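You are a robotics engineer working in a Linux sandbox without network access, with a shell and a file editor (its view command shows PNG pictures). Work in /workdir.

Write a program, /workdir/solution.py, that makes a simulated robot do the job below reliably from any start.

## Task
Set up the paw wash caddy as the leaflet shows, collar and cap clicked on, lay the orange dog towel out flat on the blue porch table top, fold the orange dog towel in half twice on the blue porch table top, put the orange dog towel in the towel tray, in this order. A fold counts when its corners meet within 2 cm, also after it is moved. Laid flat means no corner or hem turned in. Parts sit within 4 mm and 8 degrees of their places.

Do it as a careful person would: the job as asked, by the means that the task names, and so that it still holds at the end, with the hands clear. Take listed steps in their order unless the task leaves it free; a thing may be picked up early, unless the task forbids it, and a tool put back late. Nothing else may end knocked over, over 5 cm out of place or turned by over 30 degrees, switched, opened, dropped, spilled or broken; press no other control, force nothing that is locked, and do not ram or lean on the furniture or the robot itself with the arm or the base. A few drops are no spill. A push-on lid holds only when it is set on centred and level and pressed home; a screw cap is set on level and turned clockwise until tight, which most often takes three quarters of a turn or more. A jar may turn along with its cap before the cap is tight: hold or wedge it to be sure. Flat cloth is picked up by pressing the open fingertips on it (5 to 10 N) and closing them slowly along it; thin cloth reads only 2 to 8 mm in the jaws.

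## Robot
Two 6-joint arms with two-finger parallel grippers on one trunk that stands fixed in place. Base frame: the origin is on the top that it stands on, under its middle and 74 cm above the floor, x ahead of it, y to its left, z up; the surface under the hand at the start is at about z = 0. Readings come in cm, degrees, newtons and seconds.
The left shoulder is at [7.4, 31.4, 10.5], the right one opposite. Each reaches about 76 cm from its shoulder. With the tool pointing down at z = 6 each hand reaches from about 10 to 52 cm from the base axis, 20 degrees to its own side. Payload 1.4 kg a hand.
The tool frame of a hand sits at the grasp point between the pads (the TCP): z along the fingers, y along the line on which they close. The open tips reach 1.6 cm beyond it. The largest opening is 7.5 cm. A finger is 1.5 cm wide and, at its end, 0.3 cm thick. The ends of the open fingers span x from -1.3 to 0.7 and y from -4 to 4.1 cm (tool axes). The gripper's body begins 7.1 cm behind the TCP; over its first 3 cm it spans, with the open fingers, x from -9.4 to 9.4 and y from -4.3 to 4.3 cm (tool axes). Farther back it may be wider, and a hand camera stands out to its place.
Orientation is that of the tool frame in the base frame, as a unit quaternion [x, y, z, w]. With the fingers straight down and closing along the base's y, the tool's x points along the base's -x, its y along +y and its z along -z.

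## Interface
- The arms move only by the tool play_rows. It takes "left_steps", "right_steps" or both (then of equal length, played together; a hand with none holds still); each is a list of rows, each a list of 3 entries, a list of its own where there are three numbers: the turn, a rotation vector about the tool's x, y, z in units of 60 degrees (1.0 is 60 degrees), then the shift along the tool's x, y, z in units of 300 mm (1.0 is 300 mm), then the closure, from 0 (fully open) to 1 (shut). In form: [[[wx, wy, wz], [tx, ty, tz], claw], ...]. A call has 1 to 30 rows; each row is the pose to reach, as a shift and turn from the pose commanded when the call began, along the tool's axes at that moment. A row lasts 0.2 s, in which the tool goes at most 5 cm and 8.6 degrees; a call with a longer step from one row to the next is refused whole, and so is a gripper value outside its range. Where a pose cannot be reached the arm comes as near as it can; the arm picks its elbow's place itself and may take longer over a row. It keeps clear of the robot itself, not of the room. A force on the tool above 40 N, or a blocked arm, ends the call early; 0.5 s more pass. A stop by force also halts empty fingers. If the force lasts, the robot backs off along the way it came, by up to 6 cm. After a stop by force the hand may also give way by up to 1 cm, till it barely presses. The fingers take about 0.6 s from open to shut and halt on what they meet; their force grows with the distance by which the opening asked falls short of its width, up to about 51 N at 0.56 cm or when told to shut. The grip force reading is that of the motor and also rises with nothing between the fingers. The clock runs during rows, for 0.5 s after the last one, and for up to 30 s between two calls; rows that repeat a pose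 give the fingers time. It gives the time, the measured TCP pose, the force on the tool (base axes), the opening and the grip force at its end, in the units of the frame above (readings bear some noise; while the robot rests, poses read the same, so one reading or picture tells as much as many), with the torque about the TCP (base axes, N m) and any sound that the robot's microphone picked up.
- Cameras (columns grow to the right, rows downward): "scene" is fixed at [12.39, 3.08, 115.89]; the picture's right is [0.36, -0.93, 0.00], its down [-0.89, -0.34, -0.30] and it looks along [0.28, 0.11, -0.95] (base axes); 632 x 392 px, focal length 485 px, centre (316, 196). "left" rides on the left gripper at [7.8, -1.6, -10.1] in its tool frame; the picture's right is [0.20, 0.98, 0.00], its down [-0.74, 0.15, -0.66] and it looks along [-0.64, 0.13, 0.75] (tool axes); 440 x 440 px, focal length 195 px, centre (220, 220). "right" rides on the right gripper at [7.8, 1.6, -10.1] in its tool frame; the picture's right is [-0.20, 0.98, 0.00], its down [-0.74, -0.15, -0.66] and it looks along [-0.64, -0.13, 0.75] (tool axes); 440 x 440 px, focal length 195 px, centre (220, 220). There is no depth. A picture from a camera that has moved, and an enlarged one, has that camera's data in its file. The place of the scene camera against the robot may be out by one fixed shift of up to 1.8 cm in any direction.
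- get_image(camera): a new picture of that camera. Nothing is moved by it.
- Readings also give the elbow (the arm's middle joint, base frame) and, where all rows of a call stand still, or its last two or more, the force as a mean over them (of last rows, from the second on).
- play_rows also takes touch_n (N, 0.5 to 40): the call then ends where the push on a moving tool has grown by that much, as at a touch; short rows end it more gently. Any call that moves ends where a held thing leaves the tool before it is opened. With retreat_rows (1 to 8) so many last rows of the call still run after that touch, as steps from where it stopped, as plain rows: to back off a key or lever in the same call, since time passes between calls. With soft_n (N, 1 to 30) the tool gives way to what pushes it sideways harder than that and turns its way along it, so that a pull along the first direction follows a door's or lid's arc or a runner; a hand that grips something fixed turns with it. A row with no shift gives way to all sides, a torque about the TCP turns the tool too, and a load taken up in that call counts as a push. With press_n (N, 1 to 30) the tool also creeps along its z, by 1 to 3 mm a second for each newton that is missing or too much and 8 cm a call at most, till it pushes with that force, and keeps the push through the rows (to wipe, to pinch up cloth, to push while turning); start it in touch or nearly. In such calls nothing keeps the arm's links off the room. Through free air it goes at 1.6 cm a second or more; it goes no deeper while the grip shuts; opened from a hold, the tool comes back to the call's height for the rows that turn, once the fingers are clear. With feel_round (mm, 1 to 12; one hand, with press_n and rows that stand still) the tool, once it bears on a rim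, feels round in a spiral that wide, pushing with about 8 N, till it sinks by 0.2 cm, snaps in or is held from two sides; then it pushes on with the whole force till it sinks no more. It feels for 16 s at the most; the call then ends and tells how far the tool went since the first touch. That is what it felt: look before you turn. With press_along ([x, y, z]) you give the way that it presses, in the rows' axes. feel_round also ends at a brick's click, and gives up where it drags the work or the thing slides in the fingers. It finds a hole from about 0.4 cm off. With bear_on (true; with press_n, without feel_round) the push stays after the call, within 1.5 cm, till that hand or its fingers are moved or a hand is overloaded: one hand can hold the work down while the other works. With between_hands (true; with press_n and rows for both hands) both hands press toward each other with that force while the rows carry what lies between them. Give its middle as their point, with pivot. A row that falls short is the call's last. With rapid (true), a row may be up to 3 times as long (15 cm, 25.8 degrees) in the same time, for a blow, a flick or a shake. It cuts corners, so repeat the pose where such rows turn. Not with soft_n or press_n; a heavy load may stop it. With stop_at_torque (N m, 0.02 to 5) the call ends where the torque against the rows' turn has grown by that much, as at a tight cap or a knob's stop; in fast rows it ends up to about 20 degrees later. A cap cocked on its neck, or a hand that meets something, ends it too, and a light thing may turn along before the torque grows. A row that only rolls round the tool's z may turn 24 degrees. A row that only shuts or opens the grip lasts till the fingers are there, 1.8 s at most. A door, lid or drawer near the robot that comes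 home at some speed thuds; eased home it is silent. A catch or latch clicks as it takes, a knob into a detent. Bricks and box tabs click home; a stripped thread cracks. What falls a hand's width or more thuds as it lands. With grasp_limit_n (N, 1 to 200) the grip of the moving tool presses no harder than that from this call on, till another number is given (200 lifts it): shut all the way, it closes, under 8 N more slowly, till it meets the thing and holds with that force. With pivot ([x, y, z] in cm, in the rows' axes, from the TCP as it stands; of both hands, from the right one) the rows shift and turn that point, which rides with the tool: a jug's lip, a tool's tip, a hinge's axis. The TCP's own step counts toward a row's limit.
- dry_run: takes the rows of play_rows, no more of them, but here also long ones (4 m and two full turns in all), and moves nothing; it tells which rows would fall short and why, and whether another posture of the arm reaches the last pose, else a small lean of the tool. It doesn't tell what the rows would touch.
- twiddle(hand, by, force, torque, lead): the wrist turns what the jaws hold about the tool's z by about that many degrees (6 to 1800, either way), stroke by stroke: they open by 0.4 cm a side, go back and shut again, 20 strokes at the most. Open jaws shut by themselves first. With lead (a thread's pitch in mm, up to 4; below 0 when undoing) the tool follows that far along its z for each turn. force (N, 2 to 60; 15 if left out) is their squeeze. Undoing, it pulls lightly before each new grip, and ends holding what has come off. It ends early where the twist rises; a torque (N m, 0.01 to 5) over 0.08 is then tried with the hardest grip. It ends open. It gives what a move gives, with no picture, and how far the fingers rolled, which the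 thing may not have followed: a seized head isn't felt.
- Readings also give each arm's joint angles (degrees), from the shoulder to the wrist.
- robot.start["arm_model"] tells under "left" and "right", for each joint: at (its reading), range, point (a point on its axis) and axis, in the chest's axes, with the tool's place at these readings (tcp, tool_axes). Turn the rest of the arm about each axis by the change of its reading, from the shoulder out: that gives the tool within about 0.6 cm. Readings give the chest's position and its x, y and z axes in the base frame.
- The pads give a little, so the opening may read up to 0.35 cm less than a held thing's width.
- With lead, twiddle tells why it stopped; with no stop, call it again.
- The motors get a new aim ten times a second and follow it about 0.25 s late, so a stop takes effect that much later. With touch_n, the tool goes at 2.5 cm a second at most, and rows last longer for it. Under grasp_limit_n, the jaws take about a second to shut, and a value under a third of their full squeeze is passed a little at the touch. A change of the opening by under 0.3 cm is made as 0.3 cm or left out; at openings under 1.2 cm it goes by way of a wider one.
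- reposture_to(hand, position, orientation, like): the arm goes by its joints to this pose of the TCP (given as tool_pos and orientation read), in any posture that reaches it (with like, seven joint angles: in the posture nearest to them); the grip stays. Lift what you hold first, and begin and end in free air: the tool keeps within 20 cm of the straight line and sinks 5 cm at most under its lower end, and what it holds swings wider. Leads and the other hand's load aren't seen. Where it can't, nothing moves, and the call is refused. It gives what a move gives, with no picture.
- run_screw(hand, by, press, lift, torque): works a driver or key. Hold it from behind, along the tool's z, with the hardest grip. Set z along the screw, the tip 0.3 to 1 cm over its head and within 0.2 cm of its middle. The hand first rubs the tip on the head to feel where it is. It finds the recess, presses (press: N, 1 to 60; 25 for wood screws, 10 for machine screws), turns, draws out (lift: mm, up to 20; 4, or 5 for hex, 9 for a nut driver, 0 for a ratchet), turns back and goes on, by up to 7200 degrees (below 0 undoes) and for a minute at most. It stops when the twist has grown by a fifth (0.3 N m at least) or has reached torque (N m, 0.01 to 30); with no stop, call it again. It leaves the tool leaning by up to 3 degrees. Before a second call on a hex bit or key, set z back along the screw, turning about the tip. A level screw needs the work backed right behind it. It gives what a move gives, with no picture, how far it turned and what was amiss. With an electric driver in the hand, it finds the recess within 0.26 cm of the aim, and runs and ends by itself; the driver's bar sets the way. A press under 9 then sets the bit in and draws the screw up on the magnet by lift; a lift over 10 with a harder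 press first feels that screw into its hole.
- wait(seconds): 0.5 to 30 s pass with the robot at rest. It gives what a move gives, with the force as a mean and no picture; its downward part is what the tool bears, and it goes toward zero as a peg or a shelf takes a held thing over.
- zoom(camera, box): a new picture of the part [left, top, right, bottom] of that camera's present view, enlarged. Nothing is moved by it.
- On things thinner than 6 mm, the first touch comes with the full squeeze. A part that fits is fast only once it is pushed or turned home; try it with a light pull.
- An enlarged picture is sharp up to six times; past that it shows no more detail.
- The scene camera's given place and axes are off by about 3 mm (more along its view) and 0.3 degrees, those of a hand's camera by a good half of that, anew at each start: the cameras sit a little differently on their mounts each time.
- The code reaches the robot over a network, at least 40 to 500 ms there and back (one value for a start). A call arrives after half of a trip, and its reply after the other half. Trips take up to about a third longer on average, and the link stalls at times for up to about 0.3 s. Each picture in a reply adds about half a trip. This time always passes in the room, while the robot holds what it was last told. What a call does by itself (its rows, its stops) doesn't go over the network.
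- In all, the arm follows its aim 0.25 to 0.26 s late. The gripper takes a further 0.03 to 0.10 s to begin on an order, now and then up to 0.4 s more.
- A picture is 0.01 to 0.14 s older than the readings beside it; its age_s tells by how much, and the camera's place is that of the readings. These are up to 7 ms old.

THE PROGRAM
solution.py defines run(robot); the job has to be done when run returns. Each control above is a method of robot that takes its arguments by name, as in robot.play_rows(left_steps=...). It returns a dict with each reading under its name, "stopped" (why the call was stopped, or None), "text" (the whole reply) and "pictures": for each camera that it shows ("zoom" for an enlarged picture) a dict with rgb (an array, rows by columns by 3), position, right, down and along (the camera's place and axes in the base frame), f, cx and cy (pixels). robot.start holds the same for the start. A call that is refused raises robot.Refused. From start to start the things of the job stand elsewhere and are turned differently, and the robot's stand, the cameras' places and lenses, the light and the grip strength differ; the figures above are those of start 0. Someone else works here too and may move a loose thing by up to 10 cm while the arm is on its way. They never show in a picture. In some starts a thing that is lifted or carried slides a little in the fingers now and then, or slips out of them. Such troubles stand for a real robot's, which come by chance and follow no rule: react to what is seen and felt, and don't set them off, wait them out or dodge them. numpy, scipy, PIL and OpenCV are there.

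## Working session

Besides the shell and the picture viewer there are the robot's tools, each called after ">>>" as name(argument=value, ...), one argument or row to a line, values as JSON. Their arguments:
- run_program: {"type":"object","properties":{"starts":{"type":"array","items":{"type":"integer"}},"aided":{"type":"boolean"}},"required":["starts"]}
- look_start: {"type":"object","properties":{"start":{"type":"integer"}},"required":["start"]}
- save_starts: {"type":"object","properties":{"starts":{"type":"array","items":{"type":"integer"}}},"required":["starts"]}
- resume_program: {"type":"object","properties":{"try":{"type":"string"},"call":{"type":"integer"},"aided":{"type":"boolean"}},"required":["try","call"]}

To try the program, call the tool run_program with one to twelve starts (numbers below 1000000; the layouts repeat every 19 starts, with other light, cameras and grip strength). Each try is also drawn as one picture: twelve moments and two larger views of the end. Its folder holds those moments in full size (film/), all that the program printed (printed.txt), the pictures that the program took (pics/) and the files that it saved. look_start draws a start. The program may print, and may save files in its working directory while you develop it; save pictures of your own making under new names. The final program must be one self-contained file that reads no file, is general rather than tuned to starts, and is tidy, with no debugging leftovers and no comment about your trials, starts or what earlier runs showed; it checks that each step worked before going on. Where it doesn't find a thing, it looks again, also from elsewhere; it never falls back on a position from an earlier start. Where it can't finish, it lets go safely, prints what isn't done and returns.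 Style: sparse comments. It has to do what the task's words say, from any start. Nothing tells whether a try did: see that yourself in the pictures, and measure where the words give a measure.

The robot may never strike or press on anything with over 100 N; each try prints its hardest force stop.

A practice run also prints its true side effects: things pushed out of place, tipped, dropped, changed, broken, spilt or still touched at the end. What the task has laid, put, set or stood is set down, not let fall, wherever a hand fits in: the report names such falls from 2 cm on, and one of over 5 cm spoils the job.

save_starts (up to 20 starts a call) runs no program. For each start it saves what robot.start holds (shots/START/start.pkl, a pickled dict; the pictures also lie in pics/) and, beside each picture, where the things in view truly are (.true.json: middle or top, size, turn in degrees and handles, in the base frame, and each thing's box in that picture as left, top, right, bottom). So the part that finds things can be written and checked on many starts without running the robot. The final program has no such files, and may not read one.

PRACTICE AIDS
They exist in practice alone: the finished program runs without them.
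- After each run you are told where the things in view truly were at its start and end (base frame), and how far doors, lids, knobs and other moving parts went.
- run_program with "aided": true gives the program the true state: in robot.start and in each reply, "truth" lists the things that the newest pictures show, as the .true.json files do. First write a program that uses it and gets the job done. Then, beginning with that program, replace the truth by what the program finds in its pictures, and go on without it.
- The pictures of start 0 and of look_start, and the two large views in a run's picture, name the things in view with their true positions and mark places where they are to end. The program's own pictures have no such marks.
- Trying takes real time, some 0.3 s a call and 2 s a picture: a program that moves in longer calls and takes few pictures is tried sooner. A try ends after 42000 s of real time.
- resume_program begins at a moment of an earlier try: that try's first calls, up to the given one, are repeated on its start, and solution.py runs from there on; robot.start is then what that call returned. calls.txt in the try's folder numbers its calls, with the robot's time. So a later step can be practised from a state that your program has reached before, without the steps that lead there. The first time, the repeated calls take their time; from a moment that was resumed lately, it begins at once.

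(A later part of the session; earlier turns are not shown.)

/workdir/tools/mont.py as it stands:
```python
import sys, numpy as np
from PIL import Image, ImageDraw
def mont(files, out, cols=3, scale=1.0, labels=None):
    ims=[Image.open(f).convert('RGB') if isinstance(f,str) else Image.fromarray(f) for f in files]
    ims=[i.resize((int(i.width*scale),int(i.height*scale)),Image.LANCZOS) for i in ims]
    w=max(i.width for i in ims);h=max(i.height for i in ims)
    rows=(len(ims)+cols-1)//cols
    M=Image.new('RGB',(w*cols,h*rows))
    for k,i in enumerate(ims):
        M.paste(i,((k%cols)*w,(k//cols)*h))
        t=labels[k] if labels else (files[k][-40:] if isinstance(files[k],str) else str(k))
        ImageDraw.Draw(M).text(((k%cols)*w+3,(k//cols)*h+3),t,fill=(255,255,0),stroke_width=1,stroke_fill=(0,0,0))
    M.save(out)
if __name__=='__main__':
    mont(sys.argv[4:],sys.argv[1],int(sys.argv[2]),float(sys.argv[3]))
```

```bash
cd /workdir/runs/003_start1 && cut -c1-260 printed.txt | head -70; ls pics; python3 ../../tools/mont.py ../../v/a.png 4 1 $(ls pics/*left.png | tail -12)
```

```text
move left [22 50 24] err [-0.43  0.56 -6.4 ] [  0.64   0.27 -23.44] F [-1.4, -1.6, -1.7] t 1.4 real 0.73 [] None
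time: 1.4
left_tool_pos: [21.57, 50.56, 17.6]
left_orientation: [-0.187, 0.982, 0.006, 0.0]
left_contact_force: [-1.4, -1.6, -1.7]
left_moment: [0.02, -0.04, -0.04]
left_opening: 7.51
left_gripper_force: 0.0
left_joint angles: [-48.1, 5.9, 0.0, 86.7, 87.0, 90.6, -26.5]
left_elbow: [9.2, 33.51, 36.82]
left hand out of reach, approached as far as the arm can: row 4 (row 4: joint 4 at its end (1 is at the shoulder); short by 2.2 cm and 7.0 degrees)
right_tool_pos: [39.76, -29.52, 12.21]
right_orientation: [0.003, 1.0, 0.003, -0.011]
right_contact_force: [0.8, 0.2, -0.5]
right_moment: [-0.02, -0.01, 0.0]
right_opening: 7.51
right_gripper_force: 0.0
right_joint angles: [0.5, 25.9, 0.0, 73.6, 81.7, 89.6, 0.8]
right_elbow: [19.5, -29.9, 34.31]
left joints allow a turn about the tool's z of: [90.0, -150.0]
chest position: [0.01, 0.01, 10.5]
chest axes: [[1.0, 0.0, 0.0], [0.0, 1.0, 0.0], [0.0, 0.0, 1.0]]
dict_keys(['stopped', 'text', 'time', 'left_tool_pos', 'left_orientation', 'left_contact_force', 'left_moment', 'left_opening', 'left_gripper_force', 'left_joint angles', 'left_elbow', 'left hand out of reach, approached as far as the arm can', 'right_tool_pos
move left [46.  29.5 22. ] err [-23.22  19.92  -4.42] [ 0.35  0.12 20.87] F [-1.4, -0.9, -1.4] t 2.1 real 0.45 [] None
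move left [46.  29.5 22. ] err [-21.75  18.68  -4.26] [ 0.69 -0.35 19.81] F [-1.4, -1.1, -2.4] t 2.9 real 0.45 [] None
pic real 0.48
move left [46.  29.5 14. ] err [-6.41  5.52  1.36] [ 0.   -0.8   5.84] F [-3.1, 0.1, -2.1] t 5.1 real 1.14 [] None
move left [46.  29.5 14. ] err [-5.22  4.31  0.89] [-0.11 -0.57  4.47] F [-3.3, -0.7, -2.2] t 5.9 real 0.57 [] None
pic real 0.38
move left [50.  29.5 14. ] err [-8.67  4.15  0.77] [-0.11 -1.03  4.36] F [-3.8, 0.3, -1.5] t 6.7 real 0.45 [] None
move left [50.  29.5 14. ] err [-8.11  3.95  0.53] [-0.11 -1.15  4.36] F [-3.3, 0.2, -0.5] t 7.5 real 0.41 [] None
pic real 0.39
move left [50.  29.5 14. ] err [-7.57  3.61  0.43] [  0.32  -1.38 -37.66] F [-3.6, 0.2, -1.3] t 8.3 real 0.43 [] None
move left [50.  29.5 14. ] err [-7.01  3.22  0.22] [  0.41  -1.59 -33.98] F [-2.3, 0.8, -1.7] t 9.1 real 0.43 [] None
pic real 0.34
move left [50.  29.5 14. ] err [-6.54  2.88  0.08] [-0.99 -1.78 54.41] F [-4.4, 0.3, -1.1] t 10.0 real 0.44 [] None
move left [50.  29.5 14. ] err [-6.13  2.6  -0.08] [-1.03 -1.88 50.5 ] F [-4.0, -0.8, -1.6] t 10.7 real 0.43 [] None
pic real 0.42
move left [50.  29.5 14. ] err [-5.62  2.26 -0.2 ] [  1.67  -2.02 -78.85] F [-4.2, -0.2, -2.6] t 11.8 real 0.56 [] None
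move left [50.  29.5 14. ] err [-5.11  1.88 -0.36] [  1.73  -2.25 -71.21] F [-3.8, -0.2, -1.7] t 12.8 real 0.56 [] None
pic real 0.42
move left [50.  29.5 14. ] err [-5.07  1.87 -0.36] [-0.46 -2.76 19.  ] F [-3.3, -0.6, -1.0] t 13.6 real 0.45 [] None
move left [50.  29.5 14. ] err [-4.87  1.76 -0.6 ] [-0.46 -2.53 18.66] F [-4.5, -0.9, -2.1] t 14.4 real 0.45 [] None
pic real 0.38
move left [54 33 14] err [-8.64 -1.69 -0.66] [-0.46 -2.76 18.3 ] F [-4.0, -0.2, -1.4] t 15.2 real 0.46 [] None
move left [54 33 14] err [-8.43 -1.63 -0.68] [-0.46 -2.99 17.49] F [-4.5, -0.5, -2.1] t 16.0 real 0.43 [] None
pic real 0.42
move left [46 25 14] err [-0.29  5.28 -0.66] [-0.57 -2.87 14.83] F [-4.5, -0.7, -2.5] t 16.9 real 0.48 [] None
move left [46 25 14] err [-0.33  4.45 -0.66] [-0.46 -2.87 12.63] F [-3.7, -0.2, -0.9] t 17.6 real 0.44 [] None
pic real 0.33
move left [50.  29.5 18. ] err [-0.58 -0.18 -1.75] [-0.44  3.79  0.5 ] F [0.6, 0.6, 0.1] t 18.9 real 0.65 [] None
move left [50.  29.5 18. ] err [ 0.05 -0.06 -0.37] [ 0.07  0.42 -1.04] F [0.5, -0.8, -1.7] t 19.6 real 0.43 [] None
pic real 0.44
move left [50.  29.5 18. ] err [ 0.75 -0.07  1.79] [ -0.18 -40.51  -1.04] F [-2.1, 1.5, -2.5] t 20.6 real 0.48 [] None
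move left [50.  29.5 18. ] err [ 0.52 -0.05  1.78] [ -0.18 -40.03  -1.04] F [-0.4, -0.3, 1.2] t 21.3 real 0.41 [] None
pic real 0.48
move left [50.  29.5  6. ] err [-0.77  0.05 -0.03] [ 0.23  1.03 -0.92] F [-2.5, 0.9, -0.4] t 23.1 real 0.87 [] None
move left [50.  29.5  6. ] err [0.21 0.03 0.05] [ 0.23 -0.46 -0.34] F [-3.7, 0.2, -1.4] t 24.1 real 0.56 [] None
pic real 0.4
taken
dict_keys(['stopped', 'text', 'taken', 'truth', 'pictures'])
2.93 times; it has an f, cx and cy of its own (440, 440, 3)
{'stopped': None, 'text': 'left hand would fall short: row 1 (row 1: joint 4 at its end (1 is at the shoulder); short by 29.5 cm and 0.0 degrees; no clear posture reaches the last pose from here)', 'left hand would fall short': 'row 1 (row 1: joint 4 at its en
000_left.json
000_left.png
000_right.json
000_right.png
000_scene.json
000_scene.png
004_left.json
004_left.png
008_left.json
008_left.png
011_left.json
011_left.png
014_left.json
014_left.png
018_left.json
018_left.png
021_left.json
021_left.png
024_left.json
024_left.png
028_left.json
028_left.png
031_left.json
031_left.png
034_left.json
034_left.png
038_left.json
038_left.png
041_left.json
041_left.png
042_zoom.json
042_zoom.png
```

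View /workdir/v/a.png

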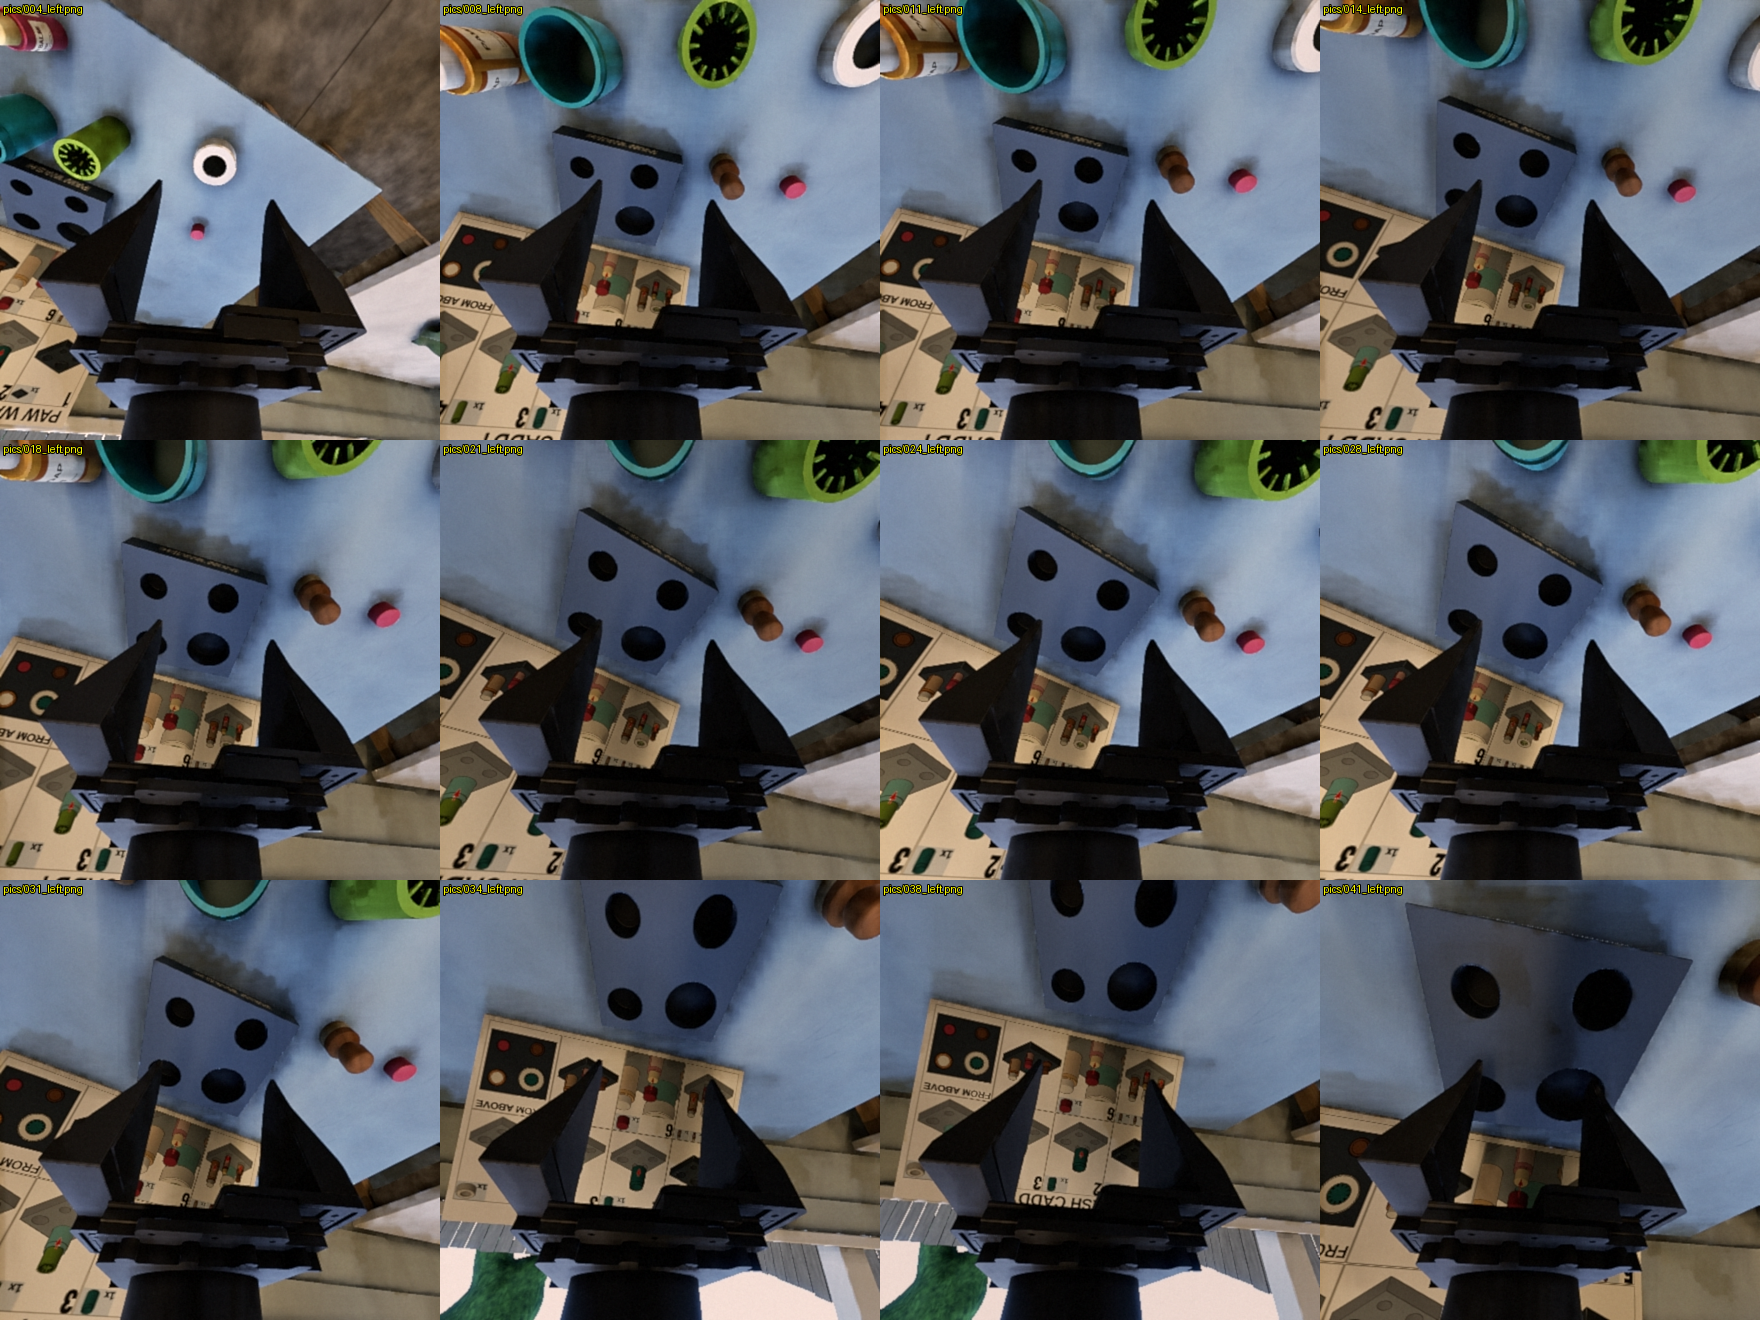

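```bash
cd /workdir && cat > tools/kin.py <<'E'
import numpy as np, pickle
from scipy.spatial.transform import Rotation as Rot
IDX=[0,1,3,4,5,6]
def rodr(a,t):
    K=np.array([[0,-a[2],a[1]],[a[2],0,-a[0]],[-a[1],a[0],0]])
    return np.eye(3)+np.sin(t)*K+(1-np.cos(t))*K@K
class Kin:
    def __init__(s,start,h):
        m=start['arm_model'][h]
        s.at=np.array(m['at'])[IDX]; s.rng=np.array(m['range'])[IDX]
        c=np.array(start['chest position'])
        s.pt=np.array(m['point'])[IDX]+c; a=np.array(m['axis'])[IDX]; s.ax=a/np.linalg.norm(a,axis=1)[:,None]
        s.tcp=np.array(m['tcp'])+c; s.R=Rot.from_matrix(np.array(m['tool_axes']).T).as_matrix()
    def fk(s,q,jac=False):
        R=np.eye(3);t=np.zeros(3);P=[];A=[]
        for k in range(6):
            P.append(R@s.pt[k]+t);A.append(R@s.ax[k])
            Q=rodr(s.ax[k],np.radians(q[k]-s.at[k]))
            t=R@(s.pt[k]-Q@s.pt[k])+t;R=R@Q
        p=R@s.tcp+t
        if jac:
            P=np.array(P);A=np.array(A)
            return p,R@s.R,np.vstack([np.cross(A,p-P).T,A.T]),P
        return p,R@s.R
    def ik(s,p,R,q):
        q=np.array(q,float)
        for i in range(40):
            p0,R0,J,_=s.fk(q,True)
            e=np.r_[p-p0,Rot.from_matrix(R@R0.T).as_rotvec()*20]
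            if np.abs(e).max()<1e-3: return q,True
            J[3:]*=20
            dq=np.linalg.solve(J.T@J+0.05*np.eye(6),J.T@e)
            dq*=min(1,0.4/np.abs(dq).max())
            q+=np.degrees(dq)
        return q,False
DOWN=np.diag([-1.,1,-1])
def ori(yaw,pitch=0): return Rot.from_euler('z',yaw,degrees=True).as_matrix()@Rot.from_euler('y',-pitch,degrees=True).as_matrix()@DOWN
E
python3 - <<'E'
import sys; sys.path.insert(0,'tools')
from kin import *
st=pickle.load(open('shots/1/start.pkl','rb'))
K=Kin(st,'left')
log=pickle.load(open('runs/003_start1/log.pkl','rb'))
for r,_ in log[::2]:
    q=np.array(r['left_joint angles'])[IDX]
    p,R=K.fk(q); print(q,np.round(p-r['left_tool_pos'],2),np.round(Rot.from_matrix(R@Rot.from_quat(r['left_orientation']).as_matrix().T).as_rotvec(degrees=True),2))
p,R,J,P=K.fk([0,0,90,90,90,0],True); print(np.round(P,2),p,np.round(R,3))
for pitch in [-10,0,10,15,20,30,45,60]:
    out=[]
    for x in range(16,76,4):
        zs=[]
        for z in np.arange(-1,50,0.5):
            q,ok=K.ik(np.array([x,30,z]),ori(0,pitch),[0,25,75,70,90,0])
            if ok and (q>K.rng[:,0]+1).all() and (q<K.rng[:,1]-1).all(): zs.append(z)
        out.append(f'{x}:{max(zs) if zs else "-"}')
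    print(pitch,' '.join(out))
for s in range(19):
    st=pickle.load(open(f'shots/{s}/start.pkl','rb')); print(s,st['left_tool_pos'],st['right_tool_pos'],st['arm_model']['left']['point'][0],st['chest position'],st['pictures']['left']['f'],st['pictures']['right']['f'])
E
```

```text
[-41.    6.2  86.   87.3  90.4 -21.3] [ 0.01 -0.03  0.01] [-0.1   0.1  -0.11]
[-5.4 30.4 61.1 87.4 89.8 -1.1] [ 0.03 -0.02 -0.01] [-0.02  0.03 -0.06]
[-3.5 34.3 56.2 87.4 89.8  2. ] [-0.    0.02  0.01] [ 0.06 -0.04 -0.01]
[-3.6 36.7 53.5 87.3 89.8 15. ] [-0.02  0.01 -0.  ] [ 0.    0.05 -0.07]
[-0.6 38.1 51.2 87.8 89.8 12. ] [-0.02  0.01  0.02] [-0.03 -0.01 -0.04]
[ 0.8 39.6 33.1 87.3 90.1 -0.3] [ 0.   -0.01 -0.01] [ 0.02  0.03 -0.04]
[[ 6.01 30.01  6.41]
 [ 8.01 30.01 10.5 ]
 [ 8.01 30.01 36.9 ]
 [32.5  30.01 42.9 ]
 [36.46 30.01 35.5 ]
 [32.5  30.01 31.97]] [28.10710976 30.01396351 18.87469214] [[-1.  0.  0.]
 [ 0.  1. -0.]
 [-0. -0. -1.]]
-10 16:12.5 20:13.5 24:14.0 28:14.0 32:13.0 36:11.5 40:9.0 44:5.5 48:0.0 52:- 56:- 60:- 64:- 68:- 72:-
0 16:14.0 20:16.0 24:17.0 28:17.5 32:17.0 36:16.0 40:14.5 44:12.0 48:8.5 52:2.5 56:- 60:- 64:- 68:- 72:-
10 16:16.0 20:18.5 24:20.0 28:21.0 32:21.0 36:21.0 40:19.5 44:18.0 48:15.5 52:11.5 56:4.5 60:- 64:- 68:- 72:-
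15 16:17.5 20:20.0 24:22.0 28:23.0 32:23.5 36:23.0 40:22.0 44:20.5 48:18.5 52:15.0 56:9.5 60:- 64:- 68:- 72:-
20 16:18.5 20:21.5 24:23.5 28:25.0 32:25.5 36:25.5 40:24.5 44:23.5 48:21.5 52:18.0 56:13.5 60:5.5 64:- 68:- 72:-
30 16:21.5 20:25.0 24:27.5 28:29.0 32:30.0 36:30.0 40:29.5 44:28.5 48:27.0 52:24.0 56:20.0 60:14.5 64:7.0 68:- 72:-
45 16:28.0 20:32.0 24:34.5 28:36.0 32:37.0 36:37.5 40:37.0 44:36.0 48:34.5 52:32.0 56:29.0 60:25.0 64:20.0 68:13.5 72:2.5
60 16:36.5 20:40.0 24:42.5 28:43.5 32:44.5 36:44.5 40:44.0 44:43.0 48:41.5 52:39.5 56:37.0 60:34.0 64:30.0 68:25.5 72:19.0
0 [22.12, 50.74, 12.98] [39.82, -29.48, 12.8] [6.0, 30.0, -4.09] [-0.02, 0.01, 10.49] 195.4 195.4
1 [21.3, 51.23, 11.34] [39.76, -29.55, 12.21] [6.0, 30.0, -4.09] [0.01, 0.01, 10.5] 195.4 195.4
2 [22.24, 50.67, 11.39] [39.76, -29.52, 12.23] [6.0, 30.0, -4.09] [0.01, 0.0, 10.5] 195.4 195.4
3 [39.82, 29.44, 10.8] [39.83, -29.47, 12.14] [6.0, 30.0, -4.09] [-0.01, -0.01, 10.5] 195.4 195.4
4 [39.72, 29.42, 11.43] [39.81, -29.45, 12.24] [6.0, 30.0, -4.09] [0.01, -0.0, 10.51] 195.4 195.4
5 [39.71, 29.44, 10.71] [39.8, -29.44, 12.47] [6.0, 30.0, -4.09] [-0.0, 0.0, 10.5] 195.4 195.4
6 [22.93, 50.12, 11.47] [39.76, -29.51, 12.27] [6.0, 30.0, -4.09] [-0.02, 0.01, 10.5] 195.4 195.4
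7 [23.36, 49.88, 11.51] [39.84, -29.5, 12.29] [6.0, 30.0, -4.09] [0.01, -0.01, 10.52] 195.4 195.4
8 [21.93, 50.88, 11.43] [39.77, -29.47, 12.28] [6.0, 30.0, -4.09] [0.03, -0.0, 10.5] 195.4 195.4
9 [21.06, 51.46, 11.61] [39.71, -29.46, 12.41] [6.0, 30.0, -4.09] [0.01, -0.0, 10.49] 195.4 195.4
10 [39.76, 29.53, 11.42] [39.84, -29.52, 12.17] [6.0, 30.0, -4.09] [-0.0, -0.0, 10.51] 195.4 195.4
11 [24.18, 49.14, 10.82] [39.72, -29.52, 12.21] [6.0, 30.0, -4.09] [0.01, 0.01, 10.5] 195.4 195.4
12 [22.98, 50.06, 11.34] [39.77, -29.54, 12.24] [6.0, 30.0, -4.09] [0.0, -0.0, 10.5] 195.4 195.4
13 [22.07, 50.84, 11.34] [39.8, -29.51, 12.2] [6.0, 30.0, -4.09] [-0.02, 0.01, 10.52] 195.4 195.4
14 [23.4, 49.83, 11.36] [39.72, -29.48, 12.21] [6.0, 30.0, -4.09] [0.02, 0.0, 10.51] 195.4 195.4
15 [22.98, 50.12, 11.34] [39.8, -29.54, 12.22] [6.0, 30.0, -4.09] [0.01, -0.0, 10.51] 195.4 195.4
16 [21.95, 50.83, 11.65] [39.78, -29.61, 12.21] [6.0, 30.0, -4.09] [0.02, 0.01, 10.49] 195.4 195.4
17 [39.76, 29.48, 11.44] [39.88, -29.49, 12.22] [6.0, 30.0, -4.09] [0.02, 0.0, 10.49] 195.4 195.4
18 [22.46, 50.49, 11.55] [39.74, -29.44, 12.33] [6.0, 30.0, -4.09] [0.0, 0.01, 10.51] 195.4 195.4
```

```bash
cd /workdir && cat > tools/vis.py <<'E'
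import numpy as np, cv2, json
from PIL import Image
def load(path):
    d=json.load(open(path[:-4]+'.json')); d['rgb']=np.array(Image.open(path).convert('RGB'))
    for k in('position','right','down','along'): d[k]=np.array(d[k],float)
    return d
def proj(p,X):
    d=np.asarray(X,float)-p['position']; z=d@p['along']
    return np.stack([p['cx']+p['f']*(d@p['right'])/z,p['cy']+p['f']*(d@p['down'])/z],-1)
def ray(p,uv):
    uv=np.asarray(uv,float)
    return p['along']+((uv[...,0:1]-p['cx'])*p['right']+(uv[...,1:2]-p['cy'])*p['down'])/p['f']
def hit(p,uv,z):
    d=ray(p,uv); return p['position']+d*((z-p['position'][2])/d[...,2:3])
def top(p,x0,x1,y0,y1,z,s):
    X,Y=np.meshgrid(np.arange(x1,x0,-1/s),np.arange(y1,y0,-1/s),indexing='ij')
    uv=proj(p,np.stack([X,Y,X*0+z],-1)).astype(np.float32)-0.5
    return cv2.remap(p['rgb'],uv[...,0],uv[...,1],cv2.INTER_CUBIC)
E
python3 - <<'E'
import sys; sys.path.insert(0,'tools')
from vis import *
p=load('runs/002_start1/pics/006_zoom.png')
im=top(p,40,60,19.5,39.5,3,50)
im=np.clip(im*1.8,0,255).astype(np.uint8)
for k in range(0,1000,50):
    cv2.line(im,(k,0),(k,12),(255,255,0)); cv2.line(im,(0,k),(12,k),(255,255,0))
Image.fromarray(im).save('v/a.png')
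E
```

```text
(no output)
```

View /workdir/v/a.png

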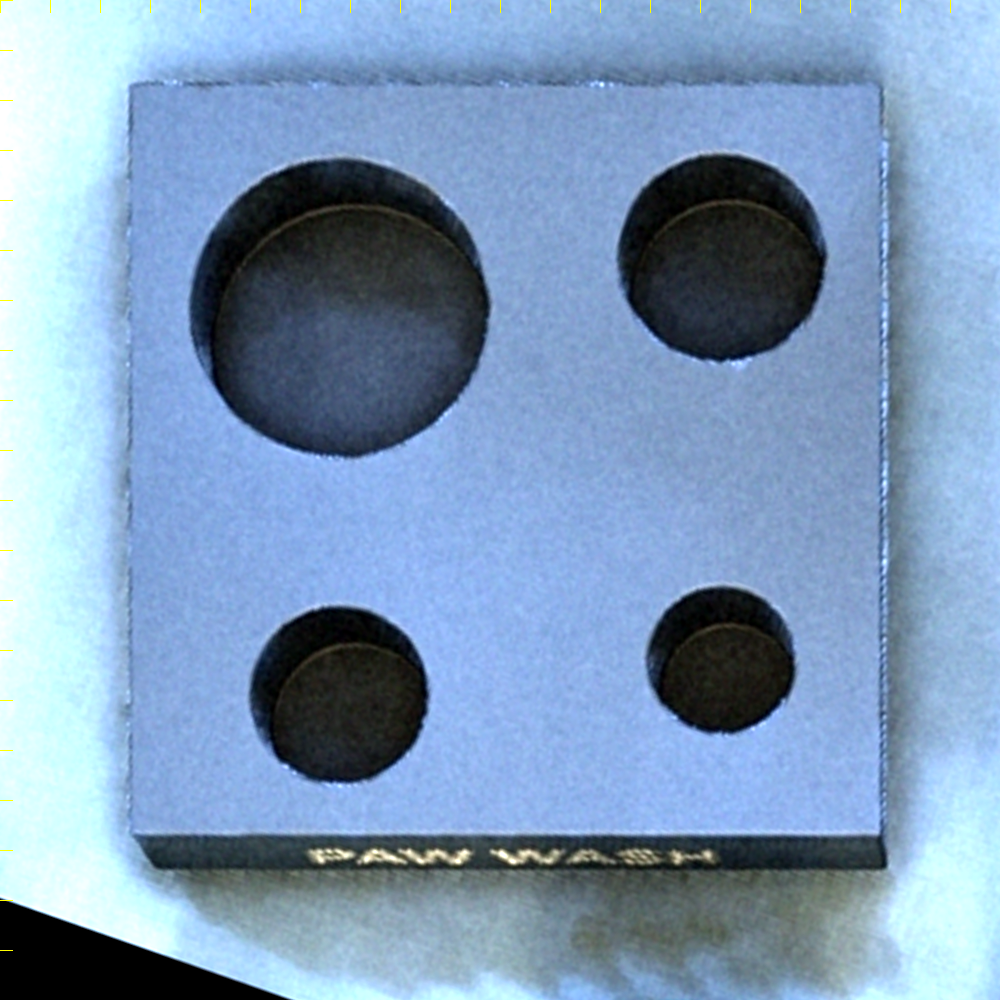

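```bash
cd /workdir
cat > solution.py <<'E'
import numpy as np, time, pickle
from scipy.spatial.transform import Rotation as Rot
def pose(r,h): return np.array(r[h+'_tool_pos']), Rot.from_quat(r[h+'_orientation']).as_matrix()
DOWN=np.diag([-1.,1,-1])
def ori(yaw,pitch=0,roll=0): return Rot.from_euler('z',yaw,degrees=True).as_matrix()@Rot.from_euler('y',-pitch,degrees=True).as_matrix()@Rot.from_euler('x',roll,degrees=True).as_matrix()@DOWN
def run(robot):
    st={'r':robot.start}
    log=[]
    def repo(h,p,R):
        r=robot.reposture_to(hand=h,position=list(p),orientation=list(Rot.from_matrix(R).as_quat()))
        st['r']=r; st['cmd']=(np.array(p,float),R); print(r['text'])
    def move(h,p,R,claw=0,step=3.0,hold=0,**kw):
        p0,R0=st['cmd']
        d=R0.T@(np.array(p)-p0); w=Rot.from_matrix(R0.T@R).as_rotvec(degrees=True)
        n=int(max(1,np.ceil(np.linalg.norm(d)/step),np.ceil(np.linalg.norm(w)/8)))
        rows=[[list(w*k/n/60),list(d*k/n/30),claw] for k in range(1,n+1)]
        rows+=rows[-1:]*hold
        r=robot.play_rows(**{h+'_steps':rows},**kw)
        st['r']=r; st['cmd']=(np.array(p,float),R)
        p1,R1=pose(r,h)
        print('move',h,np.round(p,2),'err',np.round(p1-p,2),np.round(Rot.from_matrix(R1@R.T).as_rotvec(degrees=True),2),'F',r[h+'_contact_force'],'t',r['time'], r['stopped'],'reach' in r['text'])
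        log.append(('move',st['cmd'],r))
        return r
    def pic(c):
        r=robot.get_image(camera=c)
        log.append(('pic',st['r'],r))
    repo('left',[35,35,24],ori(0,30))
    rng=np.random.default_rng(0)
    for k in range(30):
        yaw=rng.uniform(-30,30); pit=rng.uniform(22,38)
        p=np.array([rng.uniform(48,54),rng.uniform(25,35),rng.uniform(12,16)])
        if k==0: move('left',p+[0,0,4],ori(yaw,pit))
        move('left',p,ori(yaw,pit))
        if k<6: move('left',p,ori(yaw,pit),hold=3)
        pic('left')
    p=np.array([52.,31,14])
    for ax in range(3):
        move('left',p,ori(0,30))
        for d in [0.2,0.4,0.6,0.8,1.0,1.2,1.0,0.8,0.6,0.4,0.2,0,-0.2,-0.4]:
            q=p.copy();q[ax]+=d
            move('left',q,ori(0,30),hold=1); pic('left')
    pickle.dump(log,open('log.pkl','wb'))
E
```

```text
(no output)
```

>>> run_program(
  starts=[1,14,16],
)

```text
start 1: the program ran to its end; ended at 96 s after 155 calls; force stops 0; side effects: none; picture: runs/004_start1/film.png
truly, at the start (base frame, cm): paw washer middle [35.4, 25.7, 4.1], turned -41.0 degrees; paw soap middle [37.3, 17.8, 5.0], turned -82.0 degrees; paw balm stick middle [24.9, 28.3, 3.8], turned 156.0 degrees; mud brush middle [42.4, 42.4, 3.5], turned 105.0 degrees; bristle liner middle [32.1, 35.5, 4.5], turned -106.0 degrees; splash collar middle [28.6, 49.1, 1.4], turned -148.0 degrees; balm cap middle [42.7, 52.8, 1.1], turned -133.0 degrees; orange dog towel middle [42.1, -5.3, 2.3], its own corners [[46.0, -7.9, 0.3], [51.5, 2.0, 0.3], [47.5, -4.9, 6.5], [37.0, -19.8, 0.5]], 25% lying open; blue porch table top top [57.5, 0.0, 0.0], turned -180.0 degrees; tray top [40.0, -35.0, 0.4], turned -90.0 degrees; towel tray middle [40.0,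 -35.0, 1.5], turned -90.0 degrees; paw wash caddy middle [50.0, 29.5, 1.5], turned -90.0 degrees
truly, at the end (base frame, cm): paw washer middle [35.4, 25.7, 4.1], turned -41.0 degrees; paw soap middle [37.3, 17.8, 5.0], turned -82.0 degrees; paw balm stick middle [24.9, 28.3, 3.8], turned 156.0 degrees; mud brush middle [42.4, 42.4, 3.5], turned 105.0 degrees; splash collar middle [28.6, 49.1, 1.4], turned -148.0 degrees; balm cap middle [42.7, 52.8, 1.1], turned -133.0 degrees; orange dog towel middle [42.1, -5.3, 2.3], its own corners [[46.0, -7.9, 0.3], [51.5, 2.0, 0.3], [47.5, -4.9, 6.5], [37.0, -19.8, 0.5]], 25% lying open; blue porch table top top [57.5, 0.0, 0.0], turned -180.0 degrees; tray top [40.0, -35.0, 0.4], turned -90.0 degrees; paw wash caddy middle [50.0, 29.5, 1.5], turned -90.0 degrees; towel tray middle [40.0, -35.0, 1.5], turned -90.0 degrees; leaflet middle [72.4, 24.0, 13.3], turned -96.0 degrees
 F [-1.7, -0.5, -1.0] t 72.0 None False
move left [52. 32. 14.] err [-0.31  0.02 -0.76] [0.1  1.51 0.5 ] F [0.8, -0.1, -1.1] t 73.0 None False
move left [52.  31.8 14. ] err [-0.27  0.14 -0.74] [0.1  1.51 0.5 ] F [-0.3, 0.4, -0.3] t 74.0 None False
move left [52.  31.6 14. ] err [-0.29  0.22 -0.73] [0.05 1.51 0.25] F [-0.5, 0.6, -2.1] t 75.1 None False
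move left [52.  31.4 14. ] err [-0.29  0.38 -0.71] [0.05 1.51 0.25] F [-0.9, 1.2, -0.9] t 76.2 None False
move left [52.  31.2 14. ] err [-0.27  0.36 -0.72] [0.11 1.4  0.03] F [-0.2, -0.8, -0.5] t 77.2 None False
move left [52. 31. 14.] err [-0.24  0.35 -0.69] [-0.05  1.4  -0.25] F [-0.3, 0.4, -1.2] t 78.3 None False
move left [52.  30.8 14. ] err [-0.26  0.28 -0.68] [-0.05  1.4  -0.25] F [-0.4, 0.4, -1.0] t 79.3 None False
move left [52.  30.6 14. ] err [-0.24  0.3  -0.67] [-0.16  1.4  -0.28] F [1.7, 0.6, -0.5] t 80.3 None False
move left [52. 31. 14.] err [-0.24 -0.01 -0.66] [-0.19  1.4  -0.17] F [0.2, 0.0, 0.7] t 81.2 None False
move left [52.  31.  14.2] err [-0.24  0.   -0.85] [-0.19  1.4  -0.17] F [0.4, 0.2, -1.1] t 82.2 None False
move left [52.  31.  14.4] err [-0.19  0.01 -0.98] [-0.19  1.29 -0.17] F [-1.6, -0.1, -1.4] t 83.2 None False
move left [52.  31.  14.6] err [-0.02  0.03 -0.86] [-0.19  0.82 -0.17] F [-1.6, 0.5, -1.2] t 84.3 None False
move left [52.  31.  14.8] err [ 0.   -0.01 -0.81] [-0.19  0.57 -0.17] F [-2.5, 0.8, -2.1] t 85.3 None False
move left [52. 31. 15.] err [-0.03  0.02 -0.78] [-0.19  0.71 -0.17] F [-1.2, -0.1, -1.0] t 86.4 None False
move left [52.  31.  15.2] err [ 0.04  0.02 -0.55] [-0.19  0.45 -0.17] F [-1.0, 0.3, -1.6] t 87.5 None False
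move left [52. 31. 15.] err [ 0.03  0.   -0.35] [-0.19  0.45 -0.17] F [-0.3, -0.6, -1.2] t 88.5 None False
move left [52.  31.  14.8] err [ 0.04 -0.01 -0.15] [-0.19  0.45 -0.17] F [0.5, 0.6, 0.4] t 89.5 None False
move left [52.  31.  14.6] err [-0.02  0.   -0.05] [-0.16  0.45 -0.28] F [2.4, -0.1, 1.9] t 90.6 None False
move left [52.  31.  14.4] err [-0.05  0.06 -0.01] [-0.19  0.71 -0.17] F [1.7, 0.8, 2.1] t 91.6 None False
move left [52.  31.  14.2] err [-0.08  0.05 -0.2 ] [-0.22  0.82 -0.06] F [2.8, 1.1, 0.5] t 92.7 None False
move left [52. 31. 14.] err [-0.01  0.05 -0.14] [-0.22  0.68 -0.06] F [3.8, -0.6, 1.3] t 93.7 None False
move left [52.  31.  13.8] err [0.04 0.05 0.05] [-0.22  0.45 -0.06] F [2.1, 0.0, 1.5] t 94.8 None False
move left [52.  31.  13.6] err [ 0.    0.04 -0.08] [-0.19  0.68 -0.17] F [2.3, -0.3, 1.7] t 95.8 None False

start 14: the program ran to its end; ended at 143 s after 155 calls; force stops 0; side effects: none; picture: runs/004_start14/film.png
truly, at the start (base frame, cm): paw washer middle [35.6, 12.6, 4.1], turned 131.0 degrees; paw soap middle [24.9, 20.2, 5.0], turned 24.0 degrees; paw balm stick middle [31.7, 34.7, 3.8], turned 56.0 degrees; mud brush middle [27.9, 42.5, 3.5], turned 9.0 degrees; bristle liner middle [31.2, 25.2, 4.5], turned -180.0 degrees; splash collar middle [38.6, 48.0, 1.4], turned 14.0 degrees; balm cap middle [36.8, 21.0, 1.1], turned -3.0 degrees; orange dog towel middle [40.8, -1.5, 2.4], its own corners [[45.6, -3.1, 0.3], [50.4, 7.3, 0.3], [44.4, 0.3, 6.7], [34.9, -17.8, 2.0]], 24% lying open; blue porch table top top [57.5, 0.0, 0.0], turned -180.0 degrees; tray top [40.0, -35.0, 0.4], turned -90.0 degrees; towel tray middle [40.0, -35.0, 1.5], turned -90.0 degrees; paw wash caddy middle [50.0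, 29.5, 1.5], turned -90.0 degrees
truly, at the end (base frame, cm): paw washer middle [35.6, 12.6, 4.1], turned 131.0 degrees; paw soap middle [24.9, 20.2, 5.0], turned 24.0 degrees; paw balm stick middle [31.7, 34.7, 3.8], turned 56.0 degrees; bristle liner middle [31.2, 25.2, 4.5], turned -180.0 degrees; splash collar middle [38.6, 48.0, 1.4], turned 14.0 degrees; balm cap middle [36.8, 21.0, 1.1], turned -3.0 degrees; orange dog towel middle [40.8, -1.5, 2.4], its own corners [[45.6, -3.1, 0.3], [50.4, 7.3, 0.3], [44.4, 0.3, 6.7], [34.9, -17.8, 2.0]], 24% lying open; blue porch table top top [57.5, 0.0, 0.0], turned -180.0 degrees; tray top [40.0, -35.0, 0.4], turned -90.0 degrees; towel tray middle [40.0, -35.0, 1.5], turned -90.0 degrees; paw wash caddy middle [50.0, 29.5, 1.5], turned -90.0 degrees; leaflet middle [72.4, 17.7, 13.3], turned -80.0 degrees
-1.4] t 105.1 None False
move left [52. 32. 14.] err [-0.27  0.06 -0.7 ] [0.19 1.18 0.17] F [0.2, 0.2, 0.7] t 106.8 None False
move left [52.  31.8 14. ] err [-0.26  0.13 -0.68] [0.22 1.18 0.06] F [0.3, 0.7, -0.5] t 108.4 None False
move left [52.  31.6 14. ] err [-0.26  0.26 -0.67] [0.22 1.04 0.06] F [1.1, 0.3, -0.2] t 110.1 None False
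move left [52.  31.4 14. ] err [-0.25  0.43 -0.66] [0.22 1.04 0.06] F [1.0, 0.1, 0.4] t 111.7 None False
move left [52.  31.2 14. ] err [-0.22  0.39 -0.66] [ 0.14  1.04 -0.08] F [0.2, -0.1, -0.4] t 113.4 None False
move left [52. 31. 14.] err [-0.24  0.35 -0.63] [ 0.03  1.04 -0.11] F [0.6, 0.8, -0.4] t 115.0 None False
move left [52.  30.8 14. ] err [-0.23  0.39 -0.63] [-0.08  1.04 -0.14] F [0.9, 0.5, -0.2] t 116.7 None False
move left [52.  30.6 14. ] err [-0.22  0.38 -0.62] [-0.19  1.04 -0.17] F [0.5, 0.2, 0.5] t 118.3 None False
move left [52. 31. 14.] err [-0.22  0.09 -0.61] [-0.22  1.04 -0.06] F [0.6, 0.6, 0.6] t 119.8 None False
move left [52.  31.  14.2] err [-0.21  0.09 -0.79] [-0.22  1.04 -0.06] F [-0.4, -0.4, 0.0] t 121.0 None False
move left [52.  31.  14.4] err [-0.19  0.08 -0.96] [-0.22  1.04 -0.06] F [-2.0, 0.5, -1.2] t 122.6 None False
move left [52.  31.  14.6] err [-0.08  0.11 -0.96] [-0.22  0.68 -0.06] F [-1.5, -0.8, -1.4] t 124.2 None False
move left [52.  31.  14.8] err [-0.07  0.06 -0.89] [-0.22  0.57 -0.06] F [-1.4, -0.7, -1.7] t 125.9 None False
move left [52. 31. 15.] err [ 0.02  0.05 -0.72] [-0.19  0.34 -0.17] F [-1.8, 0.7, -1.1] t 127.5 None False
move left [52.  31.  15.2] err [-0.02  0.05 -0.78] [-0.19  0.45 -0.17] F [-2.6, -0.1, -1.9] t 129.2 None False
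move left [52. 31. 15.] err [-0.01  0.04 -0.55] [-0.19  0.45 -0.17] F [-1.5, 0.4, -1.5] t 130.8 None False
move left [52.  31.  14.8] err [-0.01  0.03 -0.35] [-0.19  0.34 -0.17] F [-0.5, 0.1, -0.4] t 132.5 None False
move left [52.  31.  14.6] err [-0.01  0.08 -0.15] [-0.22  0.34 -0.06] F [1.0, 0.9, 0.5] t 134.1 None False
move left [52.  31.  14.4] err [-0.02  0.06  0.04] [-0.19  0.34 -0.17] F [1.3, -0.6, 1.4] t 135.8 None False
move left [52.  31.  14.2] err [0.01 0.05 0.02] [-0.19  0.34 -0.17] F [2.7, 0.1, 0.7] t 137.4 None False
move left [52. 31. 14.] err [-0.02  0.01 -0.08] [-0.19  0.45 -0.17] F [2.5, -0.1, 1.5] t 139.1 None False
move left [52.  31.  13.8] err [0.02 0.01 0.01] [-0.19  0.34 -0.17] F [2.2, 0.6, 1.3] t 140.8 None False
move left [52.  31.  13.6] err [-0.03  0.03 -0.17] [-0.19  0.45 -0.17] F [2.0, 0.5, 1.2] t 142.4 None False

start 16: the program ran to its end; ended at 106 s after 155 calls; force stops 0; side effects: none; picture: runs/004_start16/film.png
truly, at the start (base frame, cm): paw washer middle [30.3, 20.0, 4.1], turned 67.0 degrees; paw soap middle [27.6, 36.8, 5.0], turned -40.0 degrees; paw balm stick middle [37.8, 28.5, 3.8], turned -23.0 degrees; mud brush middle [31.1, 53.1, 3.5], turned -59.0 degrees; bristle liner middle [37.7, 34.7, 4.5], turned -111.0 degrees; splash collar middle [45.2, 48.1, 1.4], turned -128.0 degrees; balm cap middle [27.7, 43.5, 1.1], turned -32.0 degrees; orange dog towel middle [36.2, -3.3, 2.3], its own corners [[39.1, -7.5, 0.3], [49.7, -2.4, 0.3], [40.7, -5.4, 5.9], [19.2, -12.7, 0.3]], 27% lying open; blue porch table top top [57.5, 0.0, 0.0], turned -180.0 degrees; tray top [40.0, -35.0, 0.4], turned -90.0 degrees; towel tray middle [40.0, -35.0, 1.5], turned -90.0 degrees; paw wash caddy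 middle [50.0, 29.5, 1.5], turned -90.0 degrees
truly, at the end (base frame, cm): paw washer middle [30.3, 20.0, 4.1], turned 67.0 degrees; paw soap middle [27.6, 36.8, 5.0], turned -40.0 degrees; paw balm stick middle [37.8, 28.5, 3.8], turned -23.0 degrees; mud brush middle [31.1, 53.1, 3.5], turned -59.0 degrees; splash collar middle [45.2, 48.1, 1.4], turned -128.0 degrees; balm cap middle [27.7, 43.5, 1.1], turned -32.0 degrees; orange dog towel middle [36.2, -3.3, 2.3], its own corners [[39.1, -7.5, 0.3], [49.7, -2.4, 0.3], [40.7, -5.4, 5.9], [19.2, -12.7, 0.3]], 27% lying open; blue porch table top top [57.5, 0.0, 0.0], turned -180.0 degrees; tray top [40.0, -35.0, 0.4], turned -90.0 degrees; towel tray middle [40.0, -35.0, 1.5], turned -90.0 degrees; paw wash caddy middle [50.0, 29.5, 1.5], turned -90.0 degrees; leaflet middle [75.1, 31.7, 13.3], turned -89.0 degrees
.0, 0.7, -0.4] t 79.4 None False
move left [52. 32. 14.] err [-0.32  0.04 -0.71] [0.13 1.29 0.39] F [-0.3, -0.6, -0.8] t 80.6 None False
move left [52.  31.8 14. ] err [-0.32  0.13 -0.7 ] [0.05 1.29 0.25] F [-1.4, 0.6, -1.1] t 81.8 None False
move left [52.  31.6 14. ] err [-0.31  0.27 -0.69] [0.08 1.29 0.14] F [0.1, 0.2, -0.8] t 82.9 None False
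move left [52.  31.4 14. ] err [-0.32  0.36 -0.68] [0.11 1.29 0.03] F [-1.4, 0.4, -0.7] t 84.1 None False
move left [52.  31.2 14. ] err [-0.27  0.37 -0.66] [ 0.14  1.29 -0.08] F [0.1, 0.4, -1.4] t 85.3 None False
move left [52. 31. 14.] err [-0.28  0.27 -0.65] [-0.05  1.18 -0.25] F [0.2, 0.7, -0.5] t 86.5 None False
move left [52.  30.8 14. ] err [-0.27  0.2  -0.63] [-0.16  1.18 -0.28] F [0.1, -0.7, -0.7] t 87.6 None False
move left [52.  30.6 14. ] err [-0.25  0.21 -0.61] [-0.16  1.18 -0.28] F [0.4, 0.0, -0.2] t 88.8 None False
move left [52. 31. 14.] err [-0.26 -0.09 -0.64] [-0.19  1.18 -0.17] F [-0.4, -0.3, 0.7] t 89.7 None False
move left [52.  31.  14.2] err [-0.25 -0.1  -0.82] [-0.19  1.18 -0.17] F [-1.4, 0.0, -0.8] t 90.7 None False
move left [52.  31.  14.4] err [-0.24 -0.08 -1.  ] [-0.19  1.18 -0.17] F [-1.3, 1.1, -1.8] t 91.9 None False
move left [52.  31.  14.6] err [-0.01 -0.03 -0.83] [-0.19  0.57 -0.17] F [-1.4, 1.2, -1.5] t 93.0 None False
move left [52.  31.  14.8] err [-0.02 -0.04 -0.83] [-0.19  0.45 -0.17] F [-1.4, 0.3, -1.3] t 94.2 None False
move left [52. 31. 15.] err [ 0.02 -0.04 -0.81] [-0.19  0.45 -0.17] F [-0.8, -0.2, -1.6] t 95.3 None False
move left [52.  31.  15.2] err [ 0.06 -0.02 -0.68] [-0.19  0.34 -0.17] F [-0.8, 0.2, -0.7] t 96.5 None False
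move left [52. 31. 15.] err [ 0.05 -0.02 -0.48] [-0.19  0.34 -0.17] F [-0.1, -0.3, -0.7] t 97.6 None False
move left [52.  31.  14.8] err [ 0.04  0.01 -0.28] [-0.19  0.34 -0.17] F [0.4, 0.4, 0.1] t 98.8 None False
move left [52.  31.  14.6] err [ 0.04  0.   -0.08] [-0.19  0.34 -0.17] F [-0.2, 0.3, 0.6] t 100.0 None False
move left [52.  31.  14.4] err [0.03 0.   0.11] [-0.19  0.34 -0.17] F [1.8, 0.4, 0.8] t 101.1 None False
move left [52.  31.  14.2] err [-0.01 -0.02  0.02] [-0.19  0.45 -0.17] F [1.7, -0.2, 0.9] t 102.2 None False
move left [52. 31. 14.] err [-0.02 -0.06 -0.01] [-0.19  0.45 -0.17] F [2.8, 0.1, 1.3] t 103.4 None False
move left [52.  31.  13.8] err [-0.07 -0.04 -0.11] [-0.19  0.57 -0.17] F [2.9, 0.6, 1.1] t 104.6 None False
move left [52.  31.  13.6] err [-0.04 -0.02 -0.08] [-0.19  0.57 -0.17] F [2.7, 0.1, 0.2] t 105.7 None False
```

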